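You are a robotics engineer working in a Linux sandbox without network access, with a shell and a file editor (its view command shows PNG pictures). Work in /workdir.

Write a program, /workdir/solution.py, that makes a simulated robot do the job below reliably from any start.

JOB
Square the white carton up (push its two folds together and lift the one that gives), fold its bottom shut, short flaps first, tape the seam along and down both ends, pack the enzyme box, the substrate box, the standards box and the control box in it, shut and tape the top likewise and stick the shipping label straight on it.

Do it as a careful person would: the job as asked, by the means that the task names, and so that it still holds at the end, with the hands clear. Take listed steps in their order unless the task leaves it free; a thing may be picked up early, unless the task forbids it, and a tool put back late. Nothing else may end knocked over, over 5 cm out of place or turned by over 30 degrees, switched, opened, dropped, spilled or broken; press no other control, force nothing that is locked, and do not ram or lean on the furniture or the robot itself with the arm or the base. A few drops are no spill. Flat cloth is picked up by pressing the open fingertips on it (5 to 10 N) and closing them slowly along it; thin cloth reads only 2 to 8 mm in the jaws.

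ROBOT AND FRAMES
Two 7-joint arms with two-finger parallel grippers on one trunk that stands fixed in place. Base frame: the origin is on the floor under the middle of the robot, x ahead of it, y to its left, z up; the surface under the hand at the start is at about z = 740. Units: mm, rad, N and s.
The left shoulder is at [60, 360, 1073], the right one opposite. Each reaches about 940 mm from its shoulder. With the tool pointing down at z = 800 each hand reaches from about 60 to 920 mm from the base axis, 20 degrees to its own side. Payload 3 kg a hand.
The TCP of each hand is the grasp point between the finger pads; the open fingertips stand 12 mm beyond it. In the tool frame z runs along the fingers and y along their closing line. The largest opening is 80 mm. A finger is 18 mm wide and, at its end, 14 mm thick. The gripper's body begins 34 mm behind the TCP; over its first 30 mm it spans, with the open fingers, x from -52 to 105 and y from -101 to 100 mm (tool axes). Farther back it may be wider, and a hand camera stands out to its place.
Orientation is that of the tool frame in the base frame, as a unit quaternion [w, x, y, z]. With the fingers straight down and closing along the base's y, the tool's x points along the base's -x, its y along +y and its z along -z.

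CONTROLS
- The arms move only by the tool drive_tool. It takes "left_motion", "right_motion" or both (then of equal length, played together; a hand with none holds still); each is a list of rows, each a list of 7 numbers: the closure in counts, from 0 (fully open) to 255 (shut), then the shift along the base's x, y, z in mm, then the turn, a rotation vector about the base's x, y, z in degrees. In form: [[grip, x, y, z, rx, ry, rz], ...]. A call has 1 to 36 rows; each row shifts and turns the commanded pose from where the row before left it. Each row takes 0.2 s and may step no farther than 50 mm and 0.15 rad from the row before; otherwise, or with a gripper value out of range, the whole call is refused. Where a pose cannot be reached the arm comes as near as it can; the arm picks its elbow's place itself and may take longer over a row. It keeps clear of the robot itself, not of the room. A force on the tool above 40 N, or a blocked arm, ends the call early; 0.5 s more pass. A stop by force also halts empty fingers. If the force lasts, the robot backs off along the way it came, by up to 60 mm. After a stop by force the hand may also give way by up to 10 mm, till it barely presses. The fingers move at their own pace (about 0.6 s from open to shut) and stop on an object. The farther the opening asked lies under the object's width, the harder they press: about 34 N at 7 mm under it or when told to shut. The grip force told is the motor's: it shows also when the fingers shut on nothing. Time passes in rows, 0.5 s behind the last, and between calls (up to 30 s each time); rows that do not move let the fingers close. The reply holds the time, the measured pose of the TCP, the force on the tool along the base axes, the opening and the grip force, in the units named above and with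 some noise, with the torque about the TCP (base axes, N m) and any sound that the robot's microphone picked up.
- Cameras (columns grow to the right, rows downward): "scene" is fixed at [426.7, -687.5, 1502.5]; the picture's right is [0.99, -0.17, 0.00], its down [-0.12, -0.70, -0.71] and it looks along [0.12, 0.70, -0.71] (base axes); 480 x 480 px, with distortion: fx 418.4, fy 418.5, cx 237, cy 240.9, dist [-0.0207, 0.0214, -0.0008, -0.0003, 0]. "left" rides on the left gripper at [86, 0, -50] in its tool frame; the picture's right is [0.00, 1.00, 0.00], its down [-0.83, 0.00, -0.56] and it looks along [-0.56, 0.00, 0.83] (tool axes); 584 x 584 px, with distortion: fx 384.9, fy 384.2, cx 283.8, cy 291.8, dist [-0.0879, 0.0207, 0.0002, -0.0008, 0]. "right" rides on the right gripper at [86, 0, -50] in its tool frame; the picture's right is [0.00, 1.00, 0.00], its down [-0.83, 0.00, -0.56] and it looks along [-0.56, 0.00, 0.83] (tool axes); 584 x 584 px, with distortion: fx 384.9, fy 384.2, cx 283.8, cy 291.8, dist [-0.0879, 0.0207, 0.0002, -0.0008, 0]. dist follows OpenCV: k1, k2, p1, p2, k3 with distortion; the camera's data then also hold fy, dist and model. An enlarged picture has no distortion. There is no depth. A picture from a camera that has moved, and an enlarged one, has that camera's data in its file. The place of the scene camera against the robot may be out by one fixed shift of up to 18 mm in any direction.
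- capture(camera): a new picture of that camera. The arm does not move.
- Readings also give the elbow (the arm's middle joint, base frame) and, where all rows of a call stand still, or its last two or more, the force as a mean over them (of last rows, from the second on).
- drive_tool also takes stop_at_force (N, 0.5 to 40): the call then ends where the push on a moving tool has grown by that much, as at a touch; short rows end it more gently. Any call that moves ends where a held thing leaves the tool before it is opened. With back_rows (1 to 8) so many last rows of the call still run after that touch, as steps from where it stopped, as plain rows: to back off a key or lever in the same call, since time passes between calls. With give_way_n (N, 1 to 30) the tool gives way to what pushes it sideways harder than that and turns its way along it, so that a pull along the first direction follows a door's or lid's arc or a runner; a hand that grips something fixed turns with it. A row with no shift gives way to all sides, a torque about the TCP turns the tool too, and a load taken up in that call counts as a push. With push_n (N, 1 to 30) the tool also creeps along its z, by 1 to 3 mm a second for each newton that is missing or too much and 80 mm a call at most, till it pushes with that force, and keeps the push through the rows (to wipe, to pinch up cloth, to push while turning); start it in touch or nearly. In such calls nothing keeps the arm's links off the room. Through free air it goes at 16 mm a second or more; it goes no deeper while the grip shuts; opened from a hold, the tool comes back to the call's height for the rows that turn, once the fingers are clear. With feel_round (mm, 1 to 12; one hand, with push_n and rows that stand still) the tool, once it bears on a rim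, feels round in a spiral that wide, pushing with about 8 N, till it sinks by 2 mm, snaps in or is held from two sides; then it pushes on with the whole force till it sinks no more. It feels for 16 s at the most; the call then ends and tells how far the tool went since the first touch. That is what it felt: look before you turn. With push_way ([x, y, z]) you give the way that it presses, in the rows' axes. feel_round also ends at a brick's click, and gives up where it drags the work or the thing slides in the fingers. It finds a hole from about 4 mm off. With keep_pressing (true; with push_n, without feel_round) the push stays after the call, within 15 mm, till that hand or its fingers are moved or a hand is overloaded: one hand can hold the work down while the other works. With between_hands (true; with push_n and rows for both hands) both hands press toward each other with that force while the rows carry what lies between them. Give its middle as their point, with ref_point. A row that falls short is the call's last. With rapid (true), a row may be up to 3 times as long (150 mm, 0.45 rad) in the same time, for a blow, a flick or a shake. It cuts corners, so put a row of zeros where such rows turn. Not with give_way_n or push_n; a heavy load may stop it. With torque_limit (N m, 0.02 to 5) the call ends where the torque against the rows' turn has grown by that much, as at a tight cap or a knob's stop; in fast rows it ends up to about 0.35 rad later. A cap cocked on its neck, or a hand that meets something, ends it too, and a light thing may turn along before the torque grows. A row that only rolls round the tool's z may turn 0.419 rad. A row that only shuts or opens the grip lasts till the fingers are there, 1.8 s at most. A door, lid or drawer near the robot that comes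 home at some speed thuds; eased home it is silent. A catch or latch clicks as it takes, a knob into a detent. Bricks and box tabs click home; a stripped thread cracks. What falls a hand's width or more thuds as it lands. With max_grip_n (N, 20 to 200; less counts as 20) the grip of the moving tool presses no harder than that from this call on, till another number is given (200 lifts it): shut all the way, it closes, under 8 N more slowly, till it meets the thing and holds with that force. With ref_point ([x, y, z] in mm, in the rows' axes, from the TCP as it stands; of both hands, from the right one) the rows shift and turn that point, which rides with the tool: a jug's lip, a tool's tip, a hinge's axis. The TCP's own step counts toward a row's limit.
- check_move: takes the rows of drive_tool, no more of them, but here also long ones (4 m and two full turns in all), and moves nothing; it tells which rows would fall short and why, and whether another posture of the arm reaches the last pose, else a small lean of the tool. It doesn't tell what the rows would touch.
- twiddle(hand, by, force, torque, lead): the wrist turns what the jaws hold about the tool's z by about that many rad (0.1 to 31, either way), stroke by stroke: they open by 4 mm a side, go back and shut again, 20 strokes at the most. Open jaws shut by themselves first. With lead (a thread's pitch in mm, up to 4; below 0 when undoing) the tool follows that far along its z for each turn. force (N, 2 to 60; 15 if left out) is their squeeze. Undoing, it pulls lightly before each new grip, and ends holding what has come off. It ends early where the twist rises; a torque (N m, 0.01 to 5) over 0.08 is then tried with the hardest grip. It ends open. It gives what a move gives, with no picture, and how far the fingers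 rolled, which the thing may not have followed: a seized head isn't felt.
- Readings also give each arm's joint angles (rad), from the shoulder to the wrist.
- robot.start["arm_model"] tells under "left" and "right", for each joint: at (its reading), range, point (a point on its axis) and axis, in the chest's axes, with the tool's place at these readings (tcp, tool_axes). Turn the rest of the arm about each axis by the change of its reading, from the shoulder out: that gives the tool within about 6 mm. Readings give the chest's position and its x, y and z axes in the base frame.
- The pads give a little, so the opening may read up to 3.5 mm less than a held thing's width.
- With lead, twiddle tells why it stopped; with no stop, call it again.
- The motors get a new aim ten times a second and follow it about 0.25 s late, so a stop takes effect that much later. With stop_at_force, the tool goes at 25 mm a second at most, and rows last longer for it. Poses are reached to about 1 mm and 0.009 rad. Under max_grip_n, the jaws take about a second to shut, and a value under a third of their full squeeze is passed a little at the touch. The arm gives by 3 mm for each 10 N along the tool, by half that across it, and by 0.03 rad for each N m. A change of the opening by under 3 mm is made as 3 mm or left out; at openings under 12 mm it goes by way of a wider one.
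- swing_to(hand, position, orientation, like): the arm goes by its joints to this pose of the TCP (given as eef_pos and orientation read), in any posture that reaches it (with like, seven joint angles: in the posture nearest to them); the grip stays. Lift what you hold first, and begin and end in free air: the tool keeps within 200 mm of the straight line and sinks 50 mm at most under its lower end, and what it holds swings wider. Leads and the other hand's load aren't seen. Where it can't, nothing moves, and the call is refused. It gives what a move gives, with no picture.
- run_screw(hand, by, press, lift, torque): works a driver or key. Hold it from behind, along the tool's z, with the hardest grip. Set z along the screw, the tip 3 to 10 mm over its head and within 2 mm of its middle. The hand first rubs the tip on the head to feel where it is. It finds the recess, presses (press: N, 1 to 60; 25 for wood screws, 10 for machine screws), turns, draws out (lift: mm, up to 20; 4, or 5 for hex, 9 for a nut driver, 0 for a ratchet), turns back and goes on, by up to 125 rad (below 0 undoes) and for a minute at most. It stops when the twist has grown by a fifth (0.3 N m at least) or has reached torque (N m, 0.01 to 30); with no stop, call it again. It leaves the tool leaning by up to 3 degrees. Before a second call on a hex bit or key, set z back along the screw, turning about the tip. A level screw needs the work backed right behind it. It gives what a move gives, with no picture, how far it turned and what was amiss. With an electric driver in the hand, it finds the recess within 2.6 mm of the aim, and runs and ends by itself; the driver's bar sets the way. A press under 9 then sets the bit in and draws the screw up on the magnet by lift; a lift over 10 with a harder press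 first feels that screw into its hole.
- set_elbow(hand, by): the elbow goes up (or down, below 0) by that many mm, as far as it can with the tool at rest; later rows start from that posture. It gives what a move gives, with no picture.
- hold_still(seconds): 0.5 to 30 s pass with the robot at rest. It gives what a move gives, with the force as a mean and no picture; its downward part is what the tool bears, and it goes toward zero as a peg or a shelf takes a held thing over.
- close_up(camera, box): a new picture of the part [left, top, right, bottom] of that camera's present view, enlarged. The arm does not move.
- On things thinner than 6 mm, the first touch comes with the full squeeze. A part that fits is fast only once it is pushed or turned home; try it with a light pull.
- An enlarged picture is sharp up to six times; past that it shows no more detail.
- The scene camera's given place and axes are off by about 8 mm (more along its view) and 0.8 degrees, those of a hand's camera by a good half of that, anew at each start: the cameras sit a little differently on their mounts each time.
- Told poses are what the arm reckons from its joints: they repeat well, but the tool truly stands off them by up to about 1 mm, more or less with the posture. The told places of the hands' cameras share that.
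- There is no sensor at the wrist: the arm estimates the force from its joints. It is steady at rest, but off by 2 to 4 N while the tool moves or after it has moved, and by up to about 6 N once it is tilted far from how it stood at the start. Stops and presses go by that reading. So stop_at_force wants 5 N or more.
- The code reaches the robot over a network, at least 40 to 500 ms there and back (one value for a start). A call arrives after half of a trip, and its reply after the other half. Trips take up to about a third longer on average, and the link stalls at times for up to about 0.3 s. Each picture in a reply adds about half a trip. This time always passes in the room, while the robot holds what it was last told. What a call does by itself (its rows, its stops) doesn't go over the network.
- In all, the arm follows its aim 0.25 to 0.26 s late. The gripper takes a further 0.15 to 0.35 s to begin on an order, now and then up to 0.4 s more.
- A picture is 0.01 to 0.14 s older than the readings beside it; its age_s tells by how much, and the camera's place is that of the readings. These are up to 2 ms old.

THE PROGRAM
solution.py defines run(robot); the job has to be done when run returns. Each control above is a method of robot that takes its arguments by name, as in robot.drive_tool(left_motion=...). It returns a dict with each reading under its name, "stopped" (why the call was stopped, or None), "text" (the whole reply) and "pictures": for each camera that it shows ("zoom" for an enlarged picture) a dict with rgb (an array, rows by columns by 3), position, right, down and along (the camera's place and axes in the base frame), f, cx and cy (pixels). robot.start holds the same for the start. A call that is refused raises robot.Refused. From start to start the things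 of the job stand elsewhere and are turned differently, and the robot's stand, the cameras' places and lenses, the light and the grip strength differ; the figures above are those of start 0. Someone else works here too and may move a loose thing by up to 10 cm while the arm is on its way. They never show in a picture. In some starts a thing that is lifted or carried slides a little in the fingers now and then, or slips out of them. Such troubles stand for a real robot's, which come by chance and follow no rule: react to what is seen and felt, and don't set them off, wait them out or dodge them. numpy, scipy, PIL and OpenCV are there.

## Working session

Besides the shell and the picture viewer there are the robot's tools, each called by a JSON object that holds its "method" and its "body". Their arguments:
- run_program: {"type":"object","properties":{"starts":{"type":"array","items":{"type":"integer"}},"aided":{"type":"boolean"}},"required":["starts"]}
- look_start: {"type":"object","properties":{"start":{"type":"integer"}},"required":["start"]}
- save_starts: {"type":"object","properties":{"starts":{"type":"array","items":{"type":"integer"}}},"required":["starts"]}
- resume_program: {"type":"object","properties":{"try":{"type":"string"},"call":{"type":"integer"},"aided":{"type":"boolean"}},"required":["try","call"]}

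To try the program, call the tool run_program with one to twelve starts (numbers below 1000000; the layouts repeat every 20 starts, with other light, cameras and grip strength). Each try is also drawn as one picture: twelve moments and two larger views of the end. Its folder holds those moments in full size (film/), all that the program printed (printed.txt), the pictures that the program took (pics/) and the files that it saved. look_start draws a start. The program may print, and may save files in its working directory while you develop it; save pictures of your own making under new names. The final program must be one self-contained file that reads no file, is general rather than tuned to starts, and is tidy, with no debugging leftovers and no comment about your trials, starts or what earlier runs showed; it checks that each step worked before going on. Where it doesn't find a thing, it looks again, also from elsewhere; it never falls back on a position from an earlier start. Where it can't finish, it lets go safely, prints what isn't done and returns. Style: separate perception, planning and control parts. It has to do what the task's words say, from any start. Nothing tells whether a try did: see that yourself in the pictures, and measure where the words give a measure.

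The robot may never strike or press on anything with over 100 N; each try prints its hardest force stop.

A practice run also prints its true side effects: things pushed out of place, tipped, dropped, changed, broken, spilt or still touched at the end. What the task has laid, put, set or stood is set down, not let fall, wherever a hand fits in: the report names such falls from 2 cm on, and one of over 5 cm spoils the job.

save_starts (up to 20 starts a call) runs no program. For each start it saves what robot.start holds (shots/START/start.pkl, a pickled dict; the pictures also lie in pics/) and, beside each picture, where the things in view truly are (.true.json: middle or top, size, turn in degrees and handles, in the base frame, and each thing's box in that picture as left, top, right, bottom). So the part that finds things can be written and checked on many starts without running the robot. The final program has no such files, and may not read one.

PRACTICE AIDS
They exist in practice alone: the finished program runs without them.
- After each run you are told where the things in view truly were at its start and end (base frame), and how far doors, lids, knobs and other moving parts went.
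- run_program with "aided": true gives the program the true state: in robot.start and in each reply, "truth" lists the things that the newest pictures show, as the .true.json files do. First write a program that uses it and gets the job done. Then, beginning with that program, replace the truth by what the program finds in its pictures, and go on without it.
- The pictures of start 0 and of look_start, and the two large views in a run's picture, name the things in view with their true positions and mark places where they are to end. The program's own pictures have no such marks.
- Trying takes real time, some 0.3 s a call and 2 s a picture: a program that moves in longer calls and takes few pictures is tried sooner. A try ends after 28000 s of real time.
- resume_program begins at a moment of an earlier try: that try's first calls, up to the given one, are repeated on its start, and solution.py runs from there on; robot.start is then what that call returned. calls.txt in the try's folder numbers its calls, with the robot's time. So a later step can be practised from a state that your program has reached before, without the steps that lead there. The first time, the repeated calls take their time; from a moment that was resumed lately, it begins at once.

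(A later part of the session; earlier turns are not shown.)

View /workdir/tmp/m1.jpg

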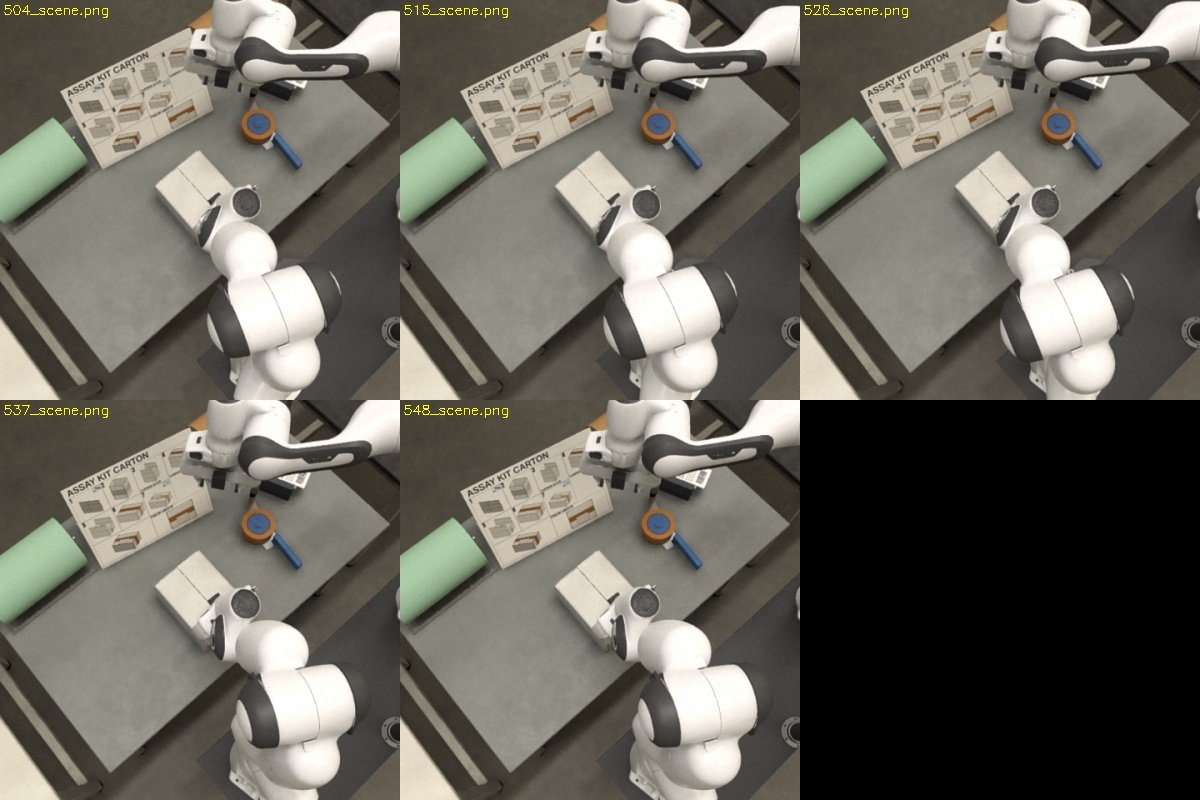

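```bash
cd /workdir && wc -l src/*.py && cat src/base.py && cat src/plan.py
```

```text
   95 src/aid.py
  177 src/arms.py
  192 src/base.py
   11 src/extra.py
  682 src/job.py
  408 src/plan.py
  480 src/see.py
   14 src/truesee.py
 2059 total
"""Sets up a flat carton, packs four boxes in it, tapes it shut and labels it.

Parts: geometry, perception (pictures -> places), planning (places -> tool poses) and control
(arm motions and the checked steps of the job). Lengths are in mm and angles in degrees.
"""
import itertools
from collections import namedtuple
from contextlib import contextmanager, suppress
from dataclasses import dataclass, replace
from functools import cached_property, partial

import cv2
import numpy as np
from scipy import ndimage, optimize
from scipy.spatial.transform import Rotation

# ======================================================================================
# Geometry
# ======================================================================================

X, Y, Z = np.eye(3)
CORNERS = np.array(list(itertools.product((-1.0, 1.0), repeat=3)))
HANDS = ("left", "right")
SHOULDER = {"left": np.array([60.0, 360, 1073]), "right": np.array([60.0, -360, 1073])}
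CAMERA_IN_TOOL, CAMERA_TILT = np.array([86.0, 0, -50]), 34.2
TABLE_Z = 740.0
TABLE_WIDTH = 1200.0

CARD = 3.5                                  # thickness of the card
HALF_LENGTH, HALF_WIDTH = 121.75, 86.75     # carton's middle to the middle of its walls
WALL, FLAP = 101.0, 85.5
RIM_BOTTOM_UP, RIM_UPRIGHT = 187.0, 102.75  # hinges of the upper long flaps over the table
BOX_SIZES = {"enzyme": (70, 45, 36), "substrate": (80, 50, 38),
             "standards": (75, 42, 34), "control": (60, 40, 32)}
LABEL_LENGTH, LABEL_WIDTH, FEEDER_HEIGHT = 114.0, 76.0, 75.0
LABEL_OVERHANG = 24.0                       # free end that stands out over the feeder

# The tape gun as it lies: x from its handle to its roller, z up from the table.
GUN_GRIP = np.array([-45, -18, 41.5])
GUN_HANDLE_WIDTH = 22.0
GUN_ROLLER = np.array([141.5, -50.5, 29])
GUN_ROLL, GUN_ROLL_RADIUS = np.array([36.3, 9, 54]), 54.0
TAIL = 43.0                                 # how far the roller runs down each end wall


class Trouble(Exception):
    """A step did not go as planned."""


class NotSeen(Trouble):
    """The pictures don't show the thing."""


def vec(*parts):
    return np.array(parts if len(parts) > 1 else parts[0], float)


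def unit(v):
    return vec(v) / np.linalg.norm(v, axis=-1, keepdims=True)


def sin(angle):
    return np.sin(np.radians(angle))


def cos(angle):
    return np.cos(np.radians(angle))


def wrap(angle, period=360):
    return (angle + period / 2) % period - period / 2


def heading(v):
    return np.degrees(np.arctan2(v[1], v[0]))


def level_distance(a, b):
    return np.hypot(a[0] - b[0], a[1] - b[1])


def rot(axis, angle):
    return Rotation.from_rotvec(unit(axis) * np.radians(angle)).as_matrix()


def frame(z, y):
    """The rotation whose z axis is z and whose y axis is nearest to y."""
    z = unit(z)
    y = unit(y - z * np.dot(y, z))
    return np.column_stack([np.cross(y, z), y, z])


def flap_axes(out, angle):
    """A flap's direction from its hinge and the normal of its outer face."""
    return Z * cos(angle) - out * sin(angle), out * cos(angle) + Z * sin(angle)


PLACE = ("x", "y", "yaw")


@dataclass
class Place:
    """Where a thing is on the table; `along` and `across` are its own x and y."""
    x: float
    y: float
    yaw: float

    @property
    def along(self):
        return vec(cos(self.yaw), sin(self.yaw), 0)

    @property
    def across(self):
        return vec(-sin(self.yaw), cos(self.yaw), 0)

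    def at(self, along=0.0, across=0.0, up=0.0):
        return vec(self.x, self.y, TABLE_Z + up) + self.along * along + self.across * across

    def to_base(self, points):
        return self.at() + np.asarray(points) @ rot(Z, self.yaw).T

    def to_own(self, points):
        return (points - self.at()) @ rot(Z, self.yaw)

    def towards(self, other, share=1.0):
        """The same thing moved to another place, or part of the way."""
        return replace(self, **{name: getattr(self, name) * (1 - share) + getattr(other, name) * share
                                for name in PLACE})

    def near(self, other, distance, angle, period=360):
        return (level_distance(self.at(), other.at()) < distance
                and abs(wrap(self.yaw - other.yaw, period)) < angle)


@dataclass
class Box(Place):
    """A box; its size is length, width and height as it lies."""
    size: tuple

    @property
    def on_end(self):
        return self.size[2] == max(self.size)

    @property
    def leftwards(self):
        return self.along * np.sign(self.along[1])


@dataclass
class Tube(Place):
    """The carton lying on its front wall, `along` from bottom to top; flat at a corner of 0."""
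    corner: float = 2.0

    @property
    def flat(self):
        return self.corner < 10

    def wall_direction(self, corner):
        return -self.across * cos(corner) + Z * sin(corner)


@dataclass
class Carton(Place):
    """The standing carton, `along` its seam. Its upper flaps stand up at 0 and are shut at 90."""
    rim: float = RIM_UPRIGHT
    left: float = 0.0
    right: float = 0.0
    near_flap: float = 0.0
    far_flap: float = 0.0
    skew: float = 0.0

    @property
    def shut(self):
        return min(self.left, self.right) > 85

    def holds(self, points):
        return (abs(self.to_own(points)[..., :2]) < (HALF_LENGTH + 12, HALF_WIDTH + 12)).all(-1)

    def lid(self, along=0.0, across=0.0, up=0.0):
        """A point given from the middle of the shut upper face."""
        return self.at(along, across, self.rim + CARD / 2 + up)


@dataclass
class Table:
    front: float
    left: float
    leaflet_foot: Place

    def holds(self, points):
        """Which points lie over the part of the table in front of the rolls at its back."""
        return (abs(points[..., :2] - (self.front + 250, self.left - TABLE_WIDTH / 2)) < (258, TABLE_WIDTH / 2 + 25)).all(-1)

# ======================================================================================
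# Planning
# ======================================================================================

Pose = namedtuple("Pose", "p R opening", defaults=(None, None, None))   # None: as it is
DOWN = frame(-Z, Y)
HAND_ON_GUN = DOWN @ rot(Y, 20)
LABEL_ACROSS = 43.0     # the label goes on the middle of the left flap
PAD = 12.0      # the fingertips stand this far beyond the TCP

# Per box: its row (0 is the near one), where its middle and the TCP go across the carton, and
# how far the hand leans so that its camera clears the wall.
Berth = namedtuple("Berth", "row across tcp_across lean floor", defaults=(0,))
BERTHS = {"enzyme": Berth(0, -23, 0, 22), "substrate": Berth(0, 39, 26, 33),
          "standards": Berth(1, -25, 0, 22), "control": Berth(1, 48, 30, 35)}


def shifted(pose, shift):
    return pose._replace(p=pose.p + shift)


def opened(pose, opening):
    return pose._replace(opening=opening)


def leaning(out, angle):
    """Fingers down with the camera on the side `out`, the hand leaning that way."""
    return frame(-Z * cos(angle) - out * sin(angle), np.cross(-Z, out))


def touching(point, R, tool_point, opening=None):
    """The pose that brings a point of the tool to a point of the room."""
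    return Pose(point - R @ vec(tool_point), R, opening)


def fingertips_on(point, normal, R, opening):
    """The pose in which the rounded fingertips just touch a surface."""
    return touching(point + 5 * normal, R, (-4, 0, 7), opening)


def press_pose(point, out, lean, opening):
    """Fingertips on a level surface."""
    return touching(point + 5 * Z, leaning(out, lean), (4, 0, 7), opening)


def viewing(eye, target, out=None):
    """The pose from which the hand's camera at `eye` looks at `target`, fingers out of the way."""
    look = unit(vec(target) - vec(eye))
    out = unit(-look * (1, 1, 0)) if out is None else out
    R = frame(look, np.cross(-Z, out)) @ rot(Y, CAMERA_TILT)
    return touching(vec(eye), R, CAMERA_IN_TOOL, 80)


def survey_poses():
    """Pairs of poses that show the whole table to both cameras from well different sides."""
    views = [((470, 330, 1290), (610, 330, 740), 0), ((520, 130, 1270), (600, 20, 740), -60),
             ((600, 400, 1170), (680, 100, 780), -105), ((420, 330, 1130), (720, 170, 780), 35),
             ((540, 440, 1290), (680, 470, 740), 15)]

    def view(index, side):
        eye, target, yaw = views[index]
        mirror = vec(1, side, 1)
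        return viewing(mirror * eye, mirror * target, rot(Z, yaw * side) @ -X)

    return [(view(i, 1), view(j, -1)) for i, j in ((0, 1), (3, 2), (2, 0), (1, 3), (4, 4))]


def carton_view_poses(middle, other=False):
    """The left camera over the left side, the right one over the far right corner; or else both
    from higher up and nearer the robot."""
    foot = vec(max(middle[0], 520), middle[1], TABLE_Z)
    eyes = ((-130, 200, 500), (20, -280, 500)) if other else ((-80, 270, 410), (170, -240, 410))
    return {hand: viewing(foot + eye, middle) for hand, eye in zip(HANDS, eyes)}


def end_view_poses(carton):
    """The left camera on the near wall, the right one on the far wall."""
    return {"left": viewing(carton.lid(-235, 170, 190), carton.lid(-60, 0, -30)),
            "right": viewing(carton.lid(225, -210, 200), carton.lid(60, 0, -30))}


def inside_view_pose(carton):
    return viewing(carton.at(0, 45, 390), carton.at(), carton.across)


@dataclass
class Workplace:
    """Where on the table the steps are done, clear of the leaflet and of the gun."""
    table: Table
    gun: Place

    @property
    def free_from(self):
        return self.gun.at(*GUN_ROLL)[1] + GUN_ROLL_RADIUS

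    @property
    def standing(self):
        y, foot = max(self.free_from + 250, 60), self.table.leaflet_foot
        back = min(foot.at(0, y + aside - foot.y)[0] for aside in (-100, 30))
        return Place(max(self.table.front + 137, np.clip(back - 250, 460, 520)), y, 0)

    @property
    def lying(self):
        return Place(max(self.table.front + 140, 520), self.free_from + 382, 0)

    @property
    def squared(self):
        """Turned, if need be, so that the right wrist finds room beside the left shoulder."""
        y = min(self.lying.y, self.standing.y)
        return Place(self.lying.x, y, np.interp(y, (90, 180), (0, 13)))

    @property
    def slots(self):
        """Where the boxes wait, clear of the work and turned as the packing hand needs them."""
        first = max(380, self.table.front + 50)
        return [Place(first + 84 * i, self.table.left - 52, 100) for i in range(len(BOX_SIZES))]


def footprint_gap(place, half_sizes, box):
    """The gap between a rectangle on the table and a box."""
    grid = np.linspace(-0.5, 0.5, 9)
    points = box.to_base([(u * box.size[0], v * box.size[1], 0) for u in grid for v in grid])
    beyond = np.abs(place.to_own(points)[:, :2]) - half_sizes
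    return np.min(np.linalg.norm(np.maximum(beyond, 0), axis=1) + np.minimum(beyond.max(1), 0))


def room_for(name, place, boxes):
    """The room left round a box and the fingers that hold it, were it put at this place."""
    length, width, _ = boxes[name].size
    return min(footprint_gap(place, half_sizes, box)
               for other, box in boxes.items() if other != name
               for half_sizes in ((length / 2, width / 2), (9, width / 2 + 24)))


def next_parking_move(workplace, boxes):
    """The next box to move and where to; None once each lies in a slot."""
    def lies_in(box, slot):
        return box.near(slot, 8, 10, 180)

    waiting = [n for n, b in boxes.items() if not any(lies_in(b, s) for s in workplace.slots)]
    if not waiting:
        return None
    waiting.sort(key=lambda name: -boxes[name].y)
    for name in waiting:
        free = [slot for slot in workplace.slots if room_for(name, slot, boxes) > 4]
        if free:
            return name, min(free, key=lambda slot: abs(slot.x - boxes[name].x))
    aside = [replace(slot, y=slot.y - shift) for slot in workplace.slots for shift in (100, 140)]
    return waiting[0], max(aside, key=lambda place: room_for(waiting[0], place, boxes))


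def forward_pull(workplace, tube, boxes, name):
    """How a box has to be slid before the hand fits between it and what stands at the back of
    the table; None if it needn't be."""
    box = boxes[name]
    ahead = np.abs(vec(cos(box.yaw), sin(box.yaw)))
    limit = workplace.table.front + 495
    if box.y < workplace.table.left - 230:
        limit = min(limit, max(workplace.table.front + 425, box.x + ahead @ box.size[:2] / 2 + 55))
    excess = box.x + ahead @ (18, 101) - limit
    if excess <= 0:
        return None

    def room(pull):
        moved = replace(box, x=box.x + pull[0], y=box.y + pull[1])
        flat = Place(*tube.at(0, -85)[:2], tube.yaw)
        return min(25 - abs(pull[1]) / 100, room_for(name, moved, boxes),
                   footprint_gap(flat, (136, 205), moved))

    return max((vec(-1, aside, 0) * (excess + 6) for aside in np.linspace(-1, 1, 5)), key=room)


def box_grasp(place, size, floor=0.0):
    """Straight from above and across the box, with the wrist well within its range."""
    middle = heading(place.at() - SHOULDER["left"]) + 40
    yaw = middle + wrap(place.yaw - middle, 180)
    return Pose(place.at(up=floor + size[2] - 5), rot(Z, yaw) @ DOWN, size[1] + 20)


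def laying_down_path(box):
    """For a box on its end: the grasp, and the way on which it comes to lie on the same spot."""
    height, width, length = box.size
    end = Pose(box.at(up=height / 2 + 7) - box.leftwards * (length / 2 - 12), leaning(box.leftwards, -32))
    grasp = Pose(box.at(up=length - 12) + 6 * box.leftwards, leaning(box.leftwards, 40), width + 22)
    return grasp, [Pose(grasp.p + 8 * Z), shifted(end, 25 * Z), end]


def free_berth(carton, name, size, packed):
    """The box's own berth; if that is taken, the one in the other row; else on top of what lies there."""
    def in_the_way(row):
        place = Place(*carton.at((-19 - size[1] / 2, 6)[row], own.across)[:2], carton.yaw)
        return [box for box in packed if footprint_gap(place, (size[1] / 2, size[0] / 2), box) < -1]

    own = BERTHS[name]
    for row in (own.row, 1 - own.row):
        if not in_the_way(row):
            return own._replace(row=row)
    return own._replace(row=1, floor=max(box.size[2] for box in in_the_way(1)))


def packing_grasp(box, berth):
    """Leaning and off the box's middle, as the hand has to stand in the carton."""
    point = box.at(up=box.size[2] - 2) + box.leftwards * (berth.tcp_across - berth.across)
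    return Pose(point, leaning(box.leftwards, -berth.lean), box.size[1] + 22)


def packing_pose(carton, size, berth):
    """Where the box is let go. The hand fits only into the carton's middle, so the near row is
    set down on an edge, leaning outwards, and settles as the fingers open."""
    _, width, height = size
    R = leaning(carton.across, -berth.lean)
    if berth.row == 1:
        return Pose(carton.at(6, berth.tcp_across, 2 + height + berth.floor), R)
    tip = rot(carton.across, 25)
    edge = carton.at(-21, berth.tcp_across, 4.5)
    return Pose(edge + tip @ (Z * (height - 2) - carton.along * width / 2), tip @ R)


def nudging_path(carton, name, box):
    """Finger moves that push a box of the near row out of the way of the next, as far as is still needed."""
    def pose(along, across, up, lean, opening):
        return Pose(carton.at(along, across, up), leaning(carton.across, -lean), opening)

    far_side, left_side, _ = carton.to_own(box.to_base(CORNERS * box.size / 2)).max(0)
    across, lean, widest = (0, 20, 45) if BERTHS[name].across < 0 else (34, 36, 65)
    path = []
    if -widest / 2 < far_side < -11:
        path += [pose(4, across, 75, lean, 0)] * 3
        path += [pose(4, across, 40, lean, w) for w in (0, *range(15, widest + 1, 10), widest, 30)]
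        path += [pose(4, across, 75, lean, 30)]
    if name == "enzyme" and far_side < -11 and -5 < left_side < 22:
        aside = [(36, 75, 36), (36, 75, 36), (36, 40, 36), (-2, 40, 19), (8, 40, 24), (8, 75, 24)]
        path += [pose(-6, *numbers, 70) for numbers in aside]
    return path


def dragging_poses(tube, up):
    """Both hands' fingertips on the flat carton."""
    R = rot(Z, tube.yaw) @ DOWN
    return [Pose(tube.at(35, across, PAD + up), R, 60) for across in (50, -220)]


def fold_stop_pose(tube, corner, gap=0.0):
    """The left fingertips against the fold that stays on the table."""
    risen = np.clip((corner - 30) / 50, 0, 1)
    point = tube.at(0, np.interp(corner, (2, 45, 88), (119, 122, 126)) + gap, 8) + tube.wall_direction(corner) * 38 * risen
    return touching(point, leaning(tube.across, 39 * risen), (-9, 0, 6), 50)


def fold_lift_pose(tube, corner, gap=0.0):
    """The right hand with the edge of one pad in the crease of the fold that gives; a flat pad
    would have no lever on it. Towards square its other fingertip comes down on the upper wall."""
    R = rot(tube.along, np.interp(corner, (20, 60), (12, 9))) @ frame(-Z, tube.across)
    push = np.interp(corner, (2, 45, 88), (3.5, 1, -2)) - gap
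    point = (tube.at(0, push - 120, np.interp(corner, (30, 70), (CARD + 0.5, -3)))
             + tube.wall_direction(corner) * 170)
    return touching(point, R, (0, -40, PAD), 80)


def upper_wall_pose(tube, corner, up):
    """That other fingertip on the upper wall."""
    R = rot(tube.along, np.interp(corner, (95, 110), (9, 0))) @ frame(-Z, tube.across)
    point = tube.at(0, -43, 2 * CARD + up) + tube.wall_direction(corner) * 170
    return touching(point, R, (0, 40, PAD), 80)


def standing_up_path(tube, goal):
    """Holding the upper bottom flap: roll the carton onto its top, and turn and slide it."""
    R = rot(Z, 5) @ frame(tube.along, -Z)
    edge = tube.at(135, -170 * cos(tube.corner), 1)
    arm = -255 * tube.along + 174 * Z
    middle, path = edge - tube.along * 137, []
    for progress in np.linspace(0, 1, 51):
        angle, share = np.interp(progress, (0, 0.6), (0, 90)), np.interp(progress, (0.3, 1), (0, 1))
        roll, turn = rot(tube.across, angle), rot(Z, share * (goal.yaw - tube.yaw - 90))
        rolled = edge - tube.along * 225 * sin(angle) + roll @ arm
        path.append(Pose(middle + share * (goal.at(up=1) - middle) + turn @ (rolled - middle), turn @ roll @ R))
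    return path


def spreading_pose(carton, side, angle, reach=68.0, gap=0.0):
    """Fingertips inside the long flap on this side (1 left, -1 right)."""
    out = carton.across * side
    direction, outer = flap_axes(out, angle)
    point = carton.at(0, side * HALF_WIDTH, carton.rim) + direction * reach - outer * (CARD / 2 + gap)
    return touching(point, leaning(out, 10), (8, 0, 9), 60)


def near_flap_opening_pose(carton, angle, reach=68.0, gap=0.0):
    """The back of the shut right hand's finger inside the near flap."""
    direction, outer = flap_axes(-carton.along, angle)
    R = leaning(-carton.across, 8)
    point = carton.at(-HALF_LENGTH, -15, carton.rim - CARD) + direction * reach - outer * (CARD / 2 + gap)
    return touching(point, R, (0, -14 * np.sign(R[:, 1] @ carton.along), PAD), 0)


def long_flap_pose(carton, side, along, angle, gap=0.0):
    """Fingertips outside the long flap on this side."""
    out = carton.across * side
    direction, outer = flap_axes(out, angle)
    point = (carton.at(along, side * HALF_WIDTH, carton.rim) + outer * (CARD / 2 + gap)
             + direction * np.interp(angle, (-45, 90), (75, 52)))
    return fingertips_on(point, outer, leaning(out, np.interp(angle, (-45, 60), (65, 35))), 70)


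def short_flap_pose(carton, end, angle, reach=50.0, gap=0.0):
    """The inner finger of an open hand outside the short flap at this end (1 far, -1 near)."""
    out = carton.along * end
    direction, outer = flap_axes(out, angle)
    R = leaning(carton.across * end, -8)
    inner = -np.sign(R[:, 1] @ out)
    hinge = carton.at(end * HALF_LENGTH, 0, carton.rim - CARD) + outer * (CARD / 2 + gap)
    if angle < 90:
        point = hinge + direction * (reach + 14) + outer * np.interp(angle, (0, 15), (5, 0))
        if angle < 0:       # the flap leans out, so its edge bears on the finger's back
            point = hinge + direction * FLAP + out * 5 + (reach + 14 - FLAP) * Z
        return touching(point, R, (-9, inner * 54, PAD), 80)
    reach = min(reach, 36 / max(-cos(angle), 1e-3))     # keeps the hand's body over the rim
    return touching(hinge + direction * reach, R, (-9, inner * 40, PAD), 80)


def holding_down_path(carton):
    """One finger on each long flap, closing in as they go down so that the carton isn't shoved."""
    return [press_pose(carton.lid(-75, 0, 65 * cos(angle)), -carton.along, 15,
                       2 * (HALF_WIDTH - 65 * sin(min(angle + 4, 90)))) for angle in (*range(48, 95, 2), 95.5)]


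def squeezing_pose(carton, side, middle, roll, gap, turn=0.0):
    """Fingertips on a long wall of the carton, which is rolled about the line between them."""
    out, droop, yaw = carton.across * side, 20 * cos(roll), rot(Z, turn)
    R = rot(carton.across, roll) @ leaning(out, 90 - droop)
    reach = HALF_WIDTH + CARD / 2 + 5 + gap + 4 * abs(sin(droop))
    return touching(middle + yaw @ out * reach, yaw @ R, (0, 0, 7), 80)


def turning_poses(carton, up):
    """Both hands' fingertips on opposite corners of the shut carton."""
    return [press_pose(carton.lid(75 * side, 58 * side, up), rot(Z, 50) @ carton.along * side, 0, 10)
            for side in (1, -1)]


def gun_grasp(gun):
    return Pose(gun.at(*GUN_GRIP), rot(Z, gun.yaw) @ HAND_ON_GUN, 60)


def gun_raising_path(gun):
    """Stands the gun up on its roller before lifting it; held flat, it would pivot in the pads."""
    grip, lying = gun.at(*GUN_GRIP[:2]), rot(Z, gun.yaw)
    spin = Rotation.from_matrix(frame(-Y, X) @ lying.T).as_rotvec()
    rims = vec([GUN_ROLLER + (12 * cos(a), 12 * sin(a), up) for a in range(0, 360, 15) for up in (-29, 25)])
    path = []
    for share in np.linspace(0, 1, 31):
        R = Rotation.from_rotvec(spin * share).as_matrix() @ lying
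        height = np.interp(share, (0.8, 1), (0, 25)) - ((rims - GUN_GRIP) @ R[2]).min()
        path.append(Pose(grip + height * Z, R @ HAND_ON_GUN))
    return path


def gun_twist(widening):
    """How far the handle stands askew between the pads, from how much it has forced them open."""
    angles = np.arange(30.0)
    return np.interp(widening, GUN_HANDLE_WIDTH * (1 / cos(angles) - 1) + 18 * sin(angles) / cos(angles), angles)


def taping_pose(carton, along, up, lean=0.0, twist=0.0):
    """The gun's roller over the seam, its upright handle leaning towards the robot."""
    def leant(angle):
        return rot(carton.across, -angle) @ frame(-carton.across, carton.along)

    grip = carton.lid(along, 0, up) - leant(lean) @ (GUN_ROLLER - GUN_GRIP)
    return Pose(grip, leant(lean + twist) @ HAND_ON_GUN)


@dataclass
class LabelGrip:
    """How the right hand pinches the label's free end: with its camera on the left (side 1) or
    on the right, and swung round the closing line so that the arm has room."""
    side: int
    swing: float

    @classmethod
    def suited_to(cls, label):
        end = label.at(-LABEL_LENGTH / 2)
        side = 1 if wrap(label.yaw - heading(end - SHOULDER["right"])) > 8 else -1
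        return cls(side, np.interp(level_distance(end, SHOULDER["right"]), (350, 500), (36, 25)))

    def plane(self, direction, pitch):
        return frame(direction * cos(pitch) - Z * sin(pitch), self.side * Z)

    def pose(self, point, direction, pitch, back=0.0):
        """The TCP `back` behind the point, the pinched end sloping down along `direction`."""
        plane = self.plane(direction, pitch)
        return Pose(point - plane[:, 2] * back, plane @ rot(Y, self.swing))

    @property
    def carton_yaw(self):
        """How the carton has to stand for the wrist to lay the label as it took it."""
        return 80 if self.side > 0 else 0

    def over(self, carton, along, up, pitch):
        return self.pose(carton.lid(along, LABEL_ACROSS, up), carton.along, pitch)

    def pressing_pose(self, carton, along, up):
        """The left fingertips on the label, the hand leaning away from the right one."""
        out = carton.along if self.side > 0 else rot(Z, 40) @ carton.along
        return press_pose(carton.lid(along, LABEL_ACROSS, up), out, 24, 10)
```

```bash
cd /workdir && cat src/arms.py
```

```text
# ======================================================================================
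# Control
# ======================================================================================

EASY_POSTURE = (0, 0, 0, 2.2, 0, 1, 0)
SAFE_Z = TABLE_Z + 340
TRIES = 5


class Arms:
    """Moves the hands along lists of poses and keeps the newest readings."""

    def __init__(self, robot):
        self.robot = robot
        self.readings = robot.start
        self.sounds = ""
        self.aim = {hand: opened(self.pose(hand), self.width(hand)) for hand in HANDS}

    def pose(self, hand):
        w, x, y, z = self.readings[hand + "_orientation"]
        return Pose(vec(self.readings[hand + "_eef_pos"]), Rotation.from_quat([x, y, z, w]).as_matrix())

    def force(self, hand):
        return vec(self.readings[hand + "_ft_force"])

    def width(self, hand):
        return self.readings[hand + "_grip_width"]

    def miss(self, hand, goal):
        """How far the hand is from a pose, in mm or in degrees."""
        pose = self.pose(hand)
        return max(np.linalg.norm(pose.p - goal.p), np.degrees(Rotation.from_matrix(pose.R @ goal.R.T).magnitude()))

    def still_holds(self, hand):
        self.wait(1.5)
        return self.width(hand) > 15

    def call(self, control, **arguments):
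        try:
            reply = getattr(self.robot, control)(**arguments)
        except self.robot.Refused as refusal:
            raise Trouble(f"{control} was refused: {refusal}") from refusal
        if "left_eef_pos" in reply:
            self.readings = reply
        self.sounds += str(reply.get("heard") or "")
        return reply

    def picture(self, camera):
        return self.call("capture", camera=camera)["pictures"][camera]

    def wait(self, seconds):
        self.call("hold_still", seconds=seconds)

    def take_aim_from_readings(self, *hands):
        for hand in hands:
            self.aim[hand] = opened(self.pose(hand), self.aim[hand].opening)

    def in_steps(self, paths, step, turn):
        """Cuts equally long paths into rows that the hands play together."""
        last = {hand: self.aim[hand] for hand in paths}
        for poses in zip(*paths.values()):
            goal = {hand: Pose(*(old if new is None else new for old, new in zip(last[hand], pose)))
                    for hand, pose in zip(paths, poses)}
            shift = {hand: goal[hand].p - last[hand].p for hand in paths}
            spin = {hand: Rotation.from_matrix(goal[hand].R @ last[hand].R.T).as_rotvec()
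                    for hand in paths}
            count = int(np.ceil(max(max(1, np.linalg.norm(shift[hand]) / step,
                                        np.linalg.norm(spin[hand]) / np.radians(turn))
                                    for hand in paths)))
            for share in np.arange(1, count + 1) / count:
                yield {hand: Pose(last[hand].p + shift[hand] * share,
                                  Rotation.from_rotvec(spin[hand] * share).as_matrix() @ last[hand].R,
                                  goal[hand].opening) for hand in paths}
            last = goal

    def row_to(self, hand, pose):
        last, self.aim[hand] = self.aim[hand], pose
        closure = int(round(np.clip(255 * (1 - pose.opening / 80), 0, 255)))
        spin = Rotation.from_matrix(pose.R @ last.R.T).as_rotvec(degrees=True)
        return [closure, *map(float, pose.p - last.p), *map(float, spin)]

    def move(self, step=40.0, turn=8.0, exact=True, gentle=False, **paths):
        """Plays left= and/or right= lists of poses, at most `step` and `turn` in a row. A stop
        is a Trouble, and so are a pose out of reach, if `exact`, and a touch, if `gentle`."""
        guard = {"stop_at_force": 10} if gentle else {}
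        steps = list(self.in_steps(paths, step, turn))
        for first in range(0, len(steps), 36):
            reply = self.call("drive_tool", **guard, **{
                hand + "_motion": [self.row_to(hand, poses[hand]) for poses in steps[first:first + 36]]
                for hand in paths})
            if reply["stopped"]:
                self.take_aim_from_readings(*HANDS)
                raise Trouble(f"the arm stopped: {reply['stopped']}")
            for hand in paths:
                if any(key.startswith(f"{hand} hand out of reach") for key in reply):
                    miss = self.miss(hand, self.aim[hand])
                    self.take_aim_from_readings(hand)
                    if exact and miss > 6:
                        raise Trouble(f"the {hand} hand fell {miss:.0f} mm short")

    def move_one(self, hand, *poses, **options):
        self.move(**{hand: poses}, **options)

    def move_both(self, pairs, **options):
        left, right = zip(*pairs)
        self.move(left=left, right=right, **options)

    def shift(self, hand, shift, **options):
        self.move_one(hand, Pose(self.aim[hand].p + shift), **options)

    def set_down(self, hand, goal, slack):
        """Moves gently to a pose; what the hand holds may touch down up to `slack` before it."""
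        try:
            self.move_one(hand, Pose(goal.p, goal.R), step=4, gentle=True)
        except Trouble:
            if self.miss(hand, goal) > slack:
                raise

    def set_opening(self, hand, opening):
        self.move_one(hand, Pose(opening=opening), Pose())

    def travel(self, **goals):
        """Goes through free air towards one pose a hand. A wide turn leads through the wrist's
        middle position, since the shorter way round may be barred by its stops."""
        paths = {hand: [goal, Pose(), Pose()] for hand, goal in goals.items()}
        if any(np.trace(goal.R @ self.aim[hand].R.T) < 0 for hand, goal in goals.items()):
            for hand, goal in goals.items():
                paths[hand].insert(0, Pose((self.aim[hand].p + goal.p) / 2, DOWN))
        self.move(exact=False, **paths)

    def reach(self, **goals):
        """Travels, and makes up for what the way fell short."""
        self.travel(**goals)
        if any(self.miss(hand, goal) > 3 for hand, goal in goals.items()):
            self.wait(0.5)
            self.take_aim_from_readings(*goals)
            self.move(**{hand: [goal, Pose()] for hand, goal in goals.items()})
        self.take_aim_from_readings(*goals)

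    def swing(self, hand, pose, posture):
        """Goes by the joints to a pose high in free air, in the posture nearest the given one."""
        x, y, z, w = map(float, Rotation.from_matrix(pose.R).as_quat())
        reply = self.call("swing_to", hand=hand, position=list(map(float, pose.p)),
                          orientation=[w, x, y, z], like=list(map(float, posture)))
        self.take_aim_from_readings(hand)
        if reply["stopped"]:
            raise Trouble(f"the arm stopped: {reply['stopped']}")

    def untwist(self):
        """Brings an elbow that has wandered aside up again. The hands have to be high."""
        for hand in HANDS:
            joints = self.readings[hand + "_joint angles"]
            if abs(joints[2]) > 1.3 or joints[1] < -0.8:
                self.swing(hand, self.pose(hand), EASY_POSTURE)

    def raise_elbow(self, hand):
        if abs(self.readings[hand + "_joint angles"][2]) > 0.25:
            self.call("set_elbow", hand=hand, by=200)

    def rise(self, *hands):
        """Straight up, to above everything on the table."""
        self.move(exact=False, **{hand: [Pose(np.maximum(self.aim[hand].p, (-np.inf, -np.inf, SAFE_Z)))]
                                  for hand in hands})

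    def rest(self, *hands):
        """Up and to the hand's own side, and out of any twisted posture."""
        rest = {hand: Pose(vec(480, SHOULDER[hand][1] * 1.2, SAFE_Z), DOWN) for hand in hands}
        self.rise(*hands)
        for hand in hands:
            if abs(self.readings[hand + "_joint angles"][6]) > 2.4:
                self.swing(hand, rest[hand], EASY_POSTURE)
        self.move(exact=False, **{hand: [rest[hand]] for hand in hands})
        for hand in hands:
            if np.abs(vec(self.readings[hand + "_joint angles"]) - EASY_POSTURE).max() > 0.8:
                self.swing(hand, rest[hand], EASY_POSTURE)
```

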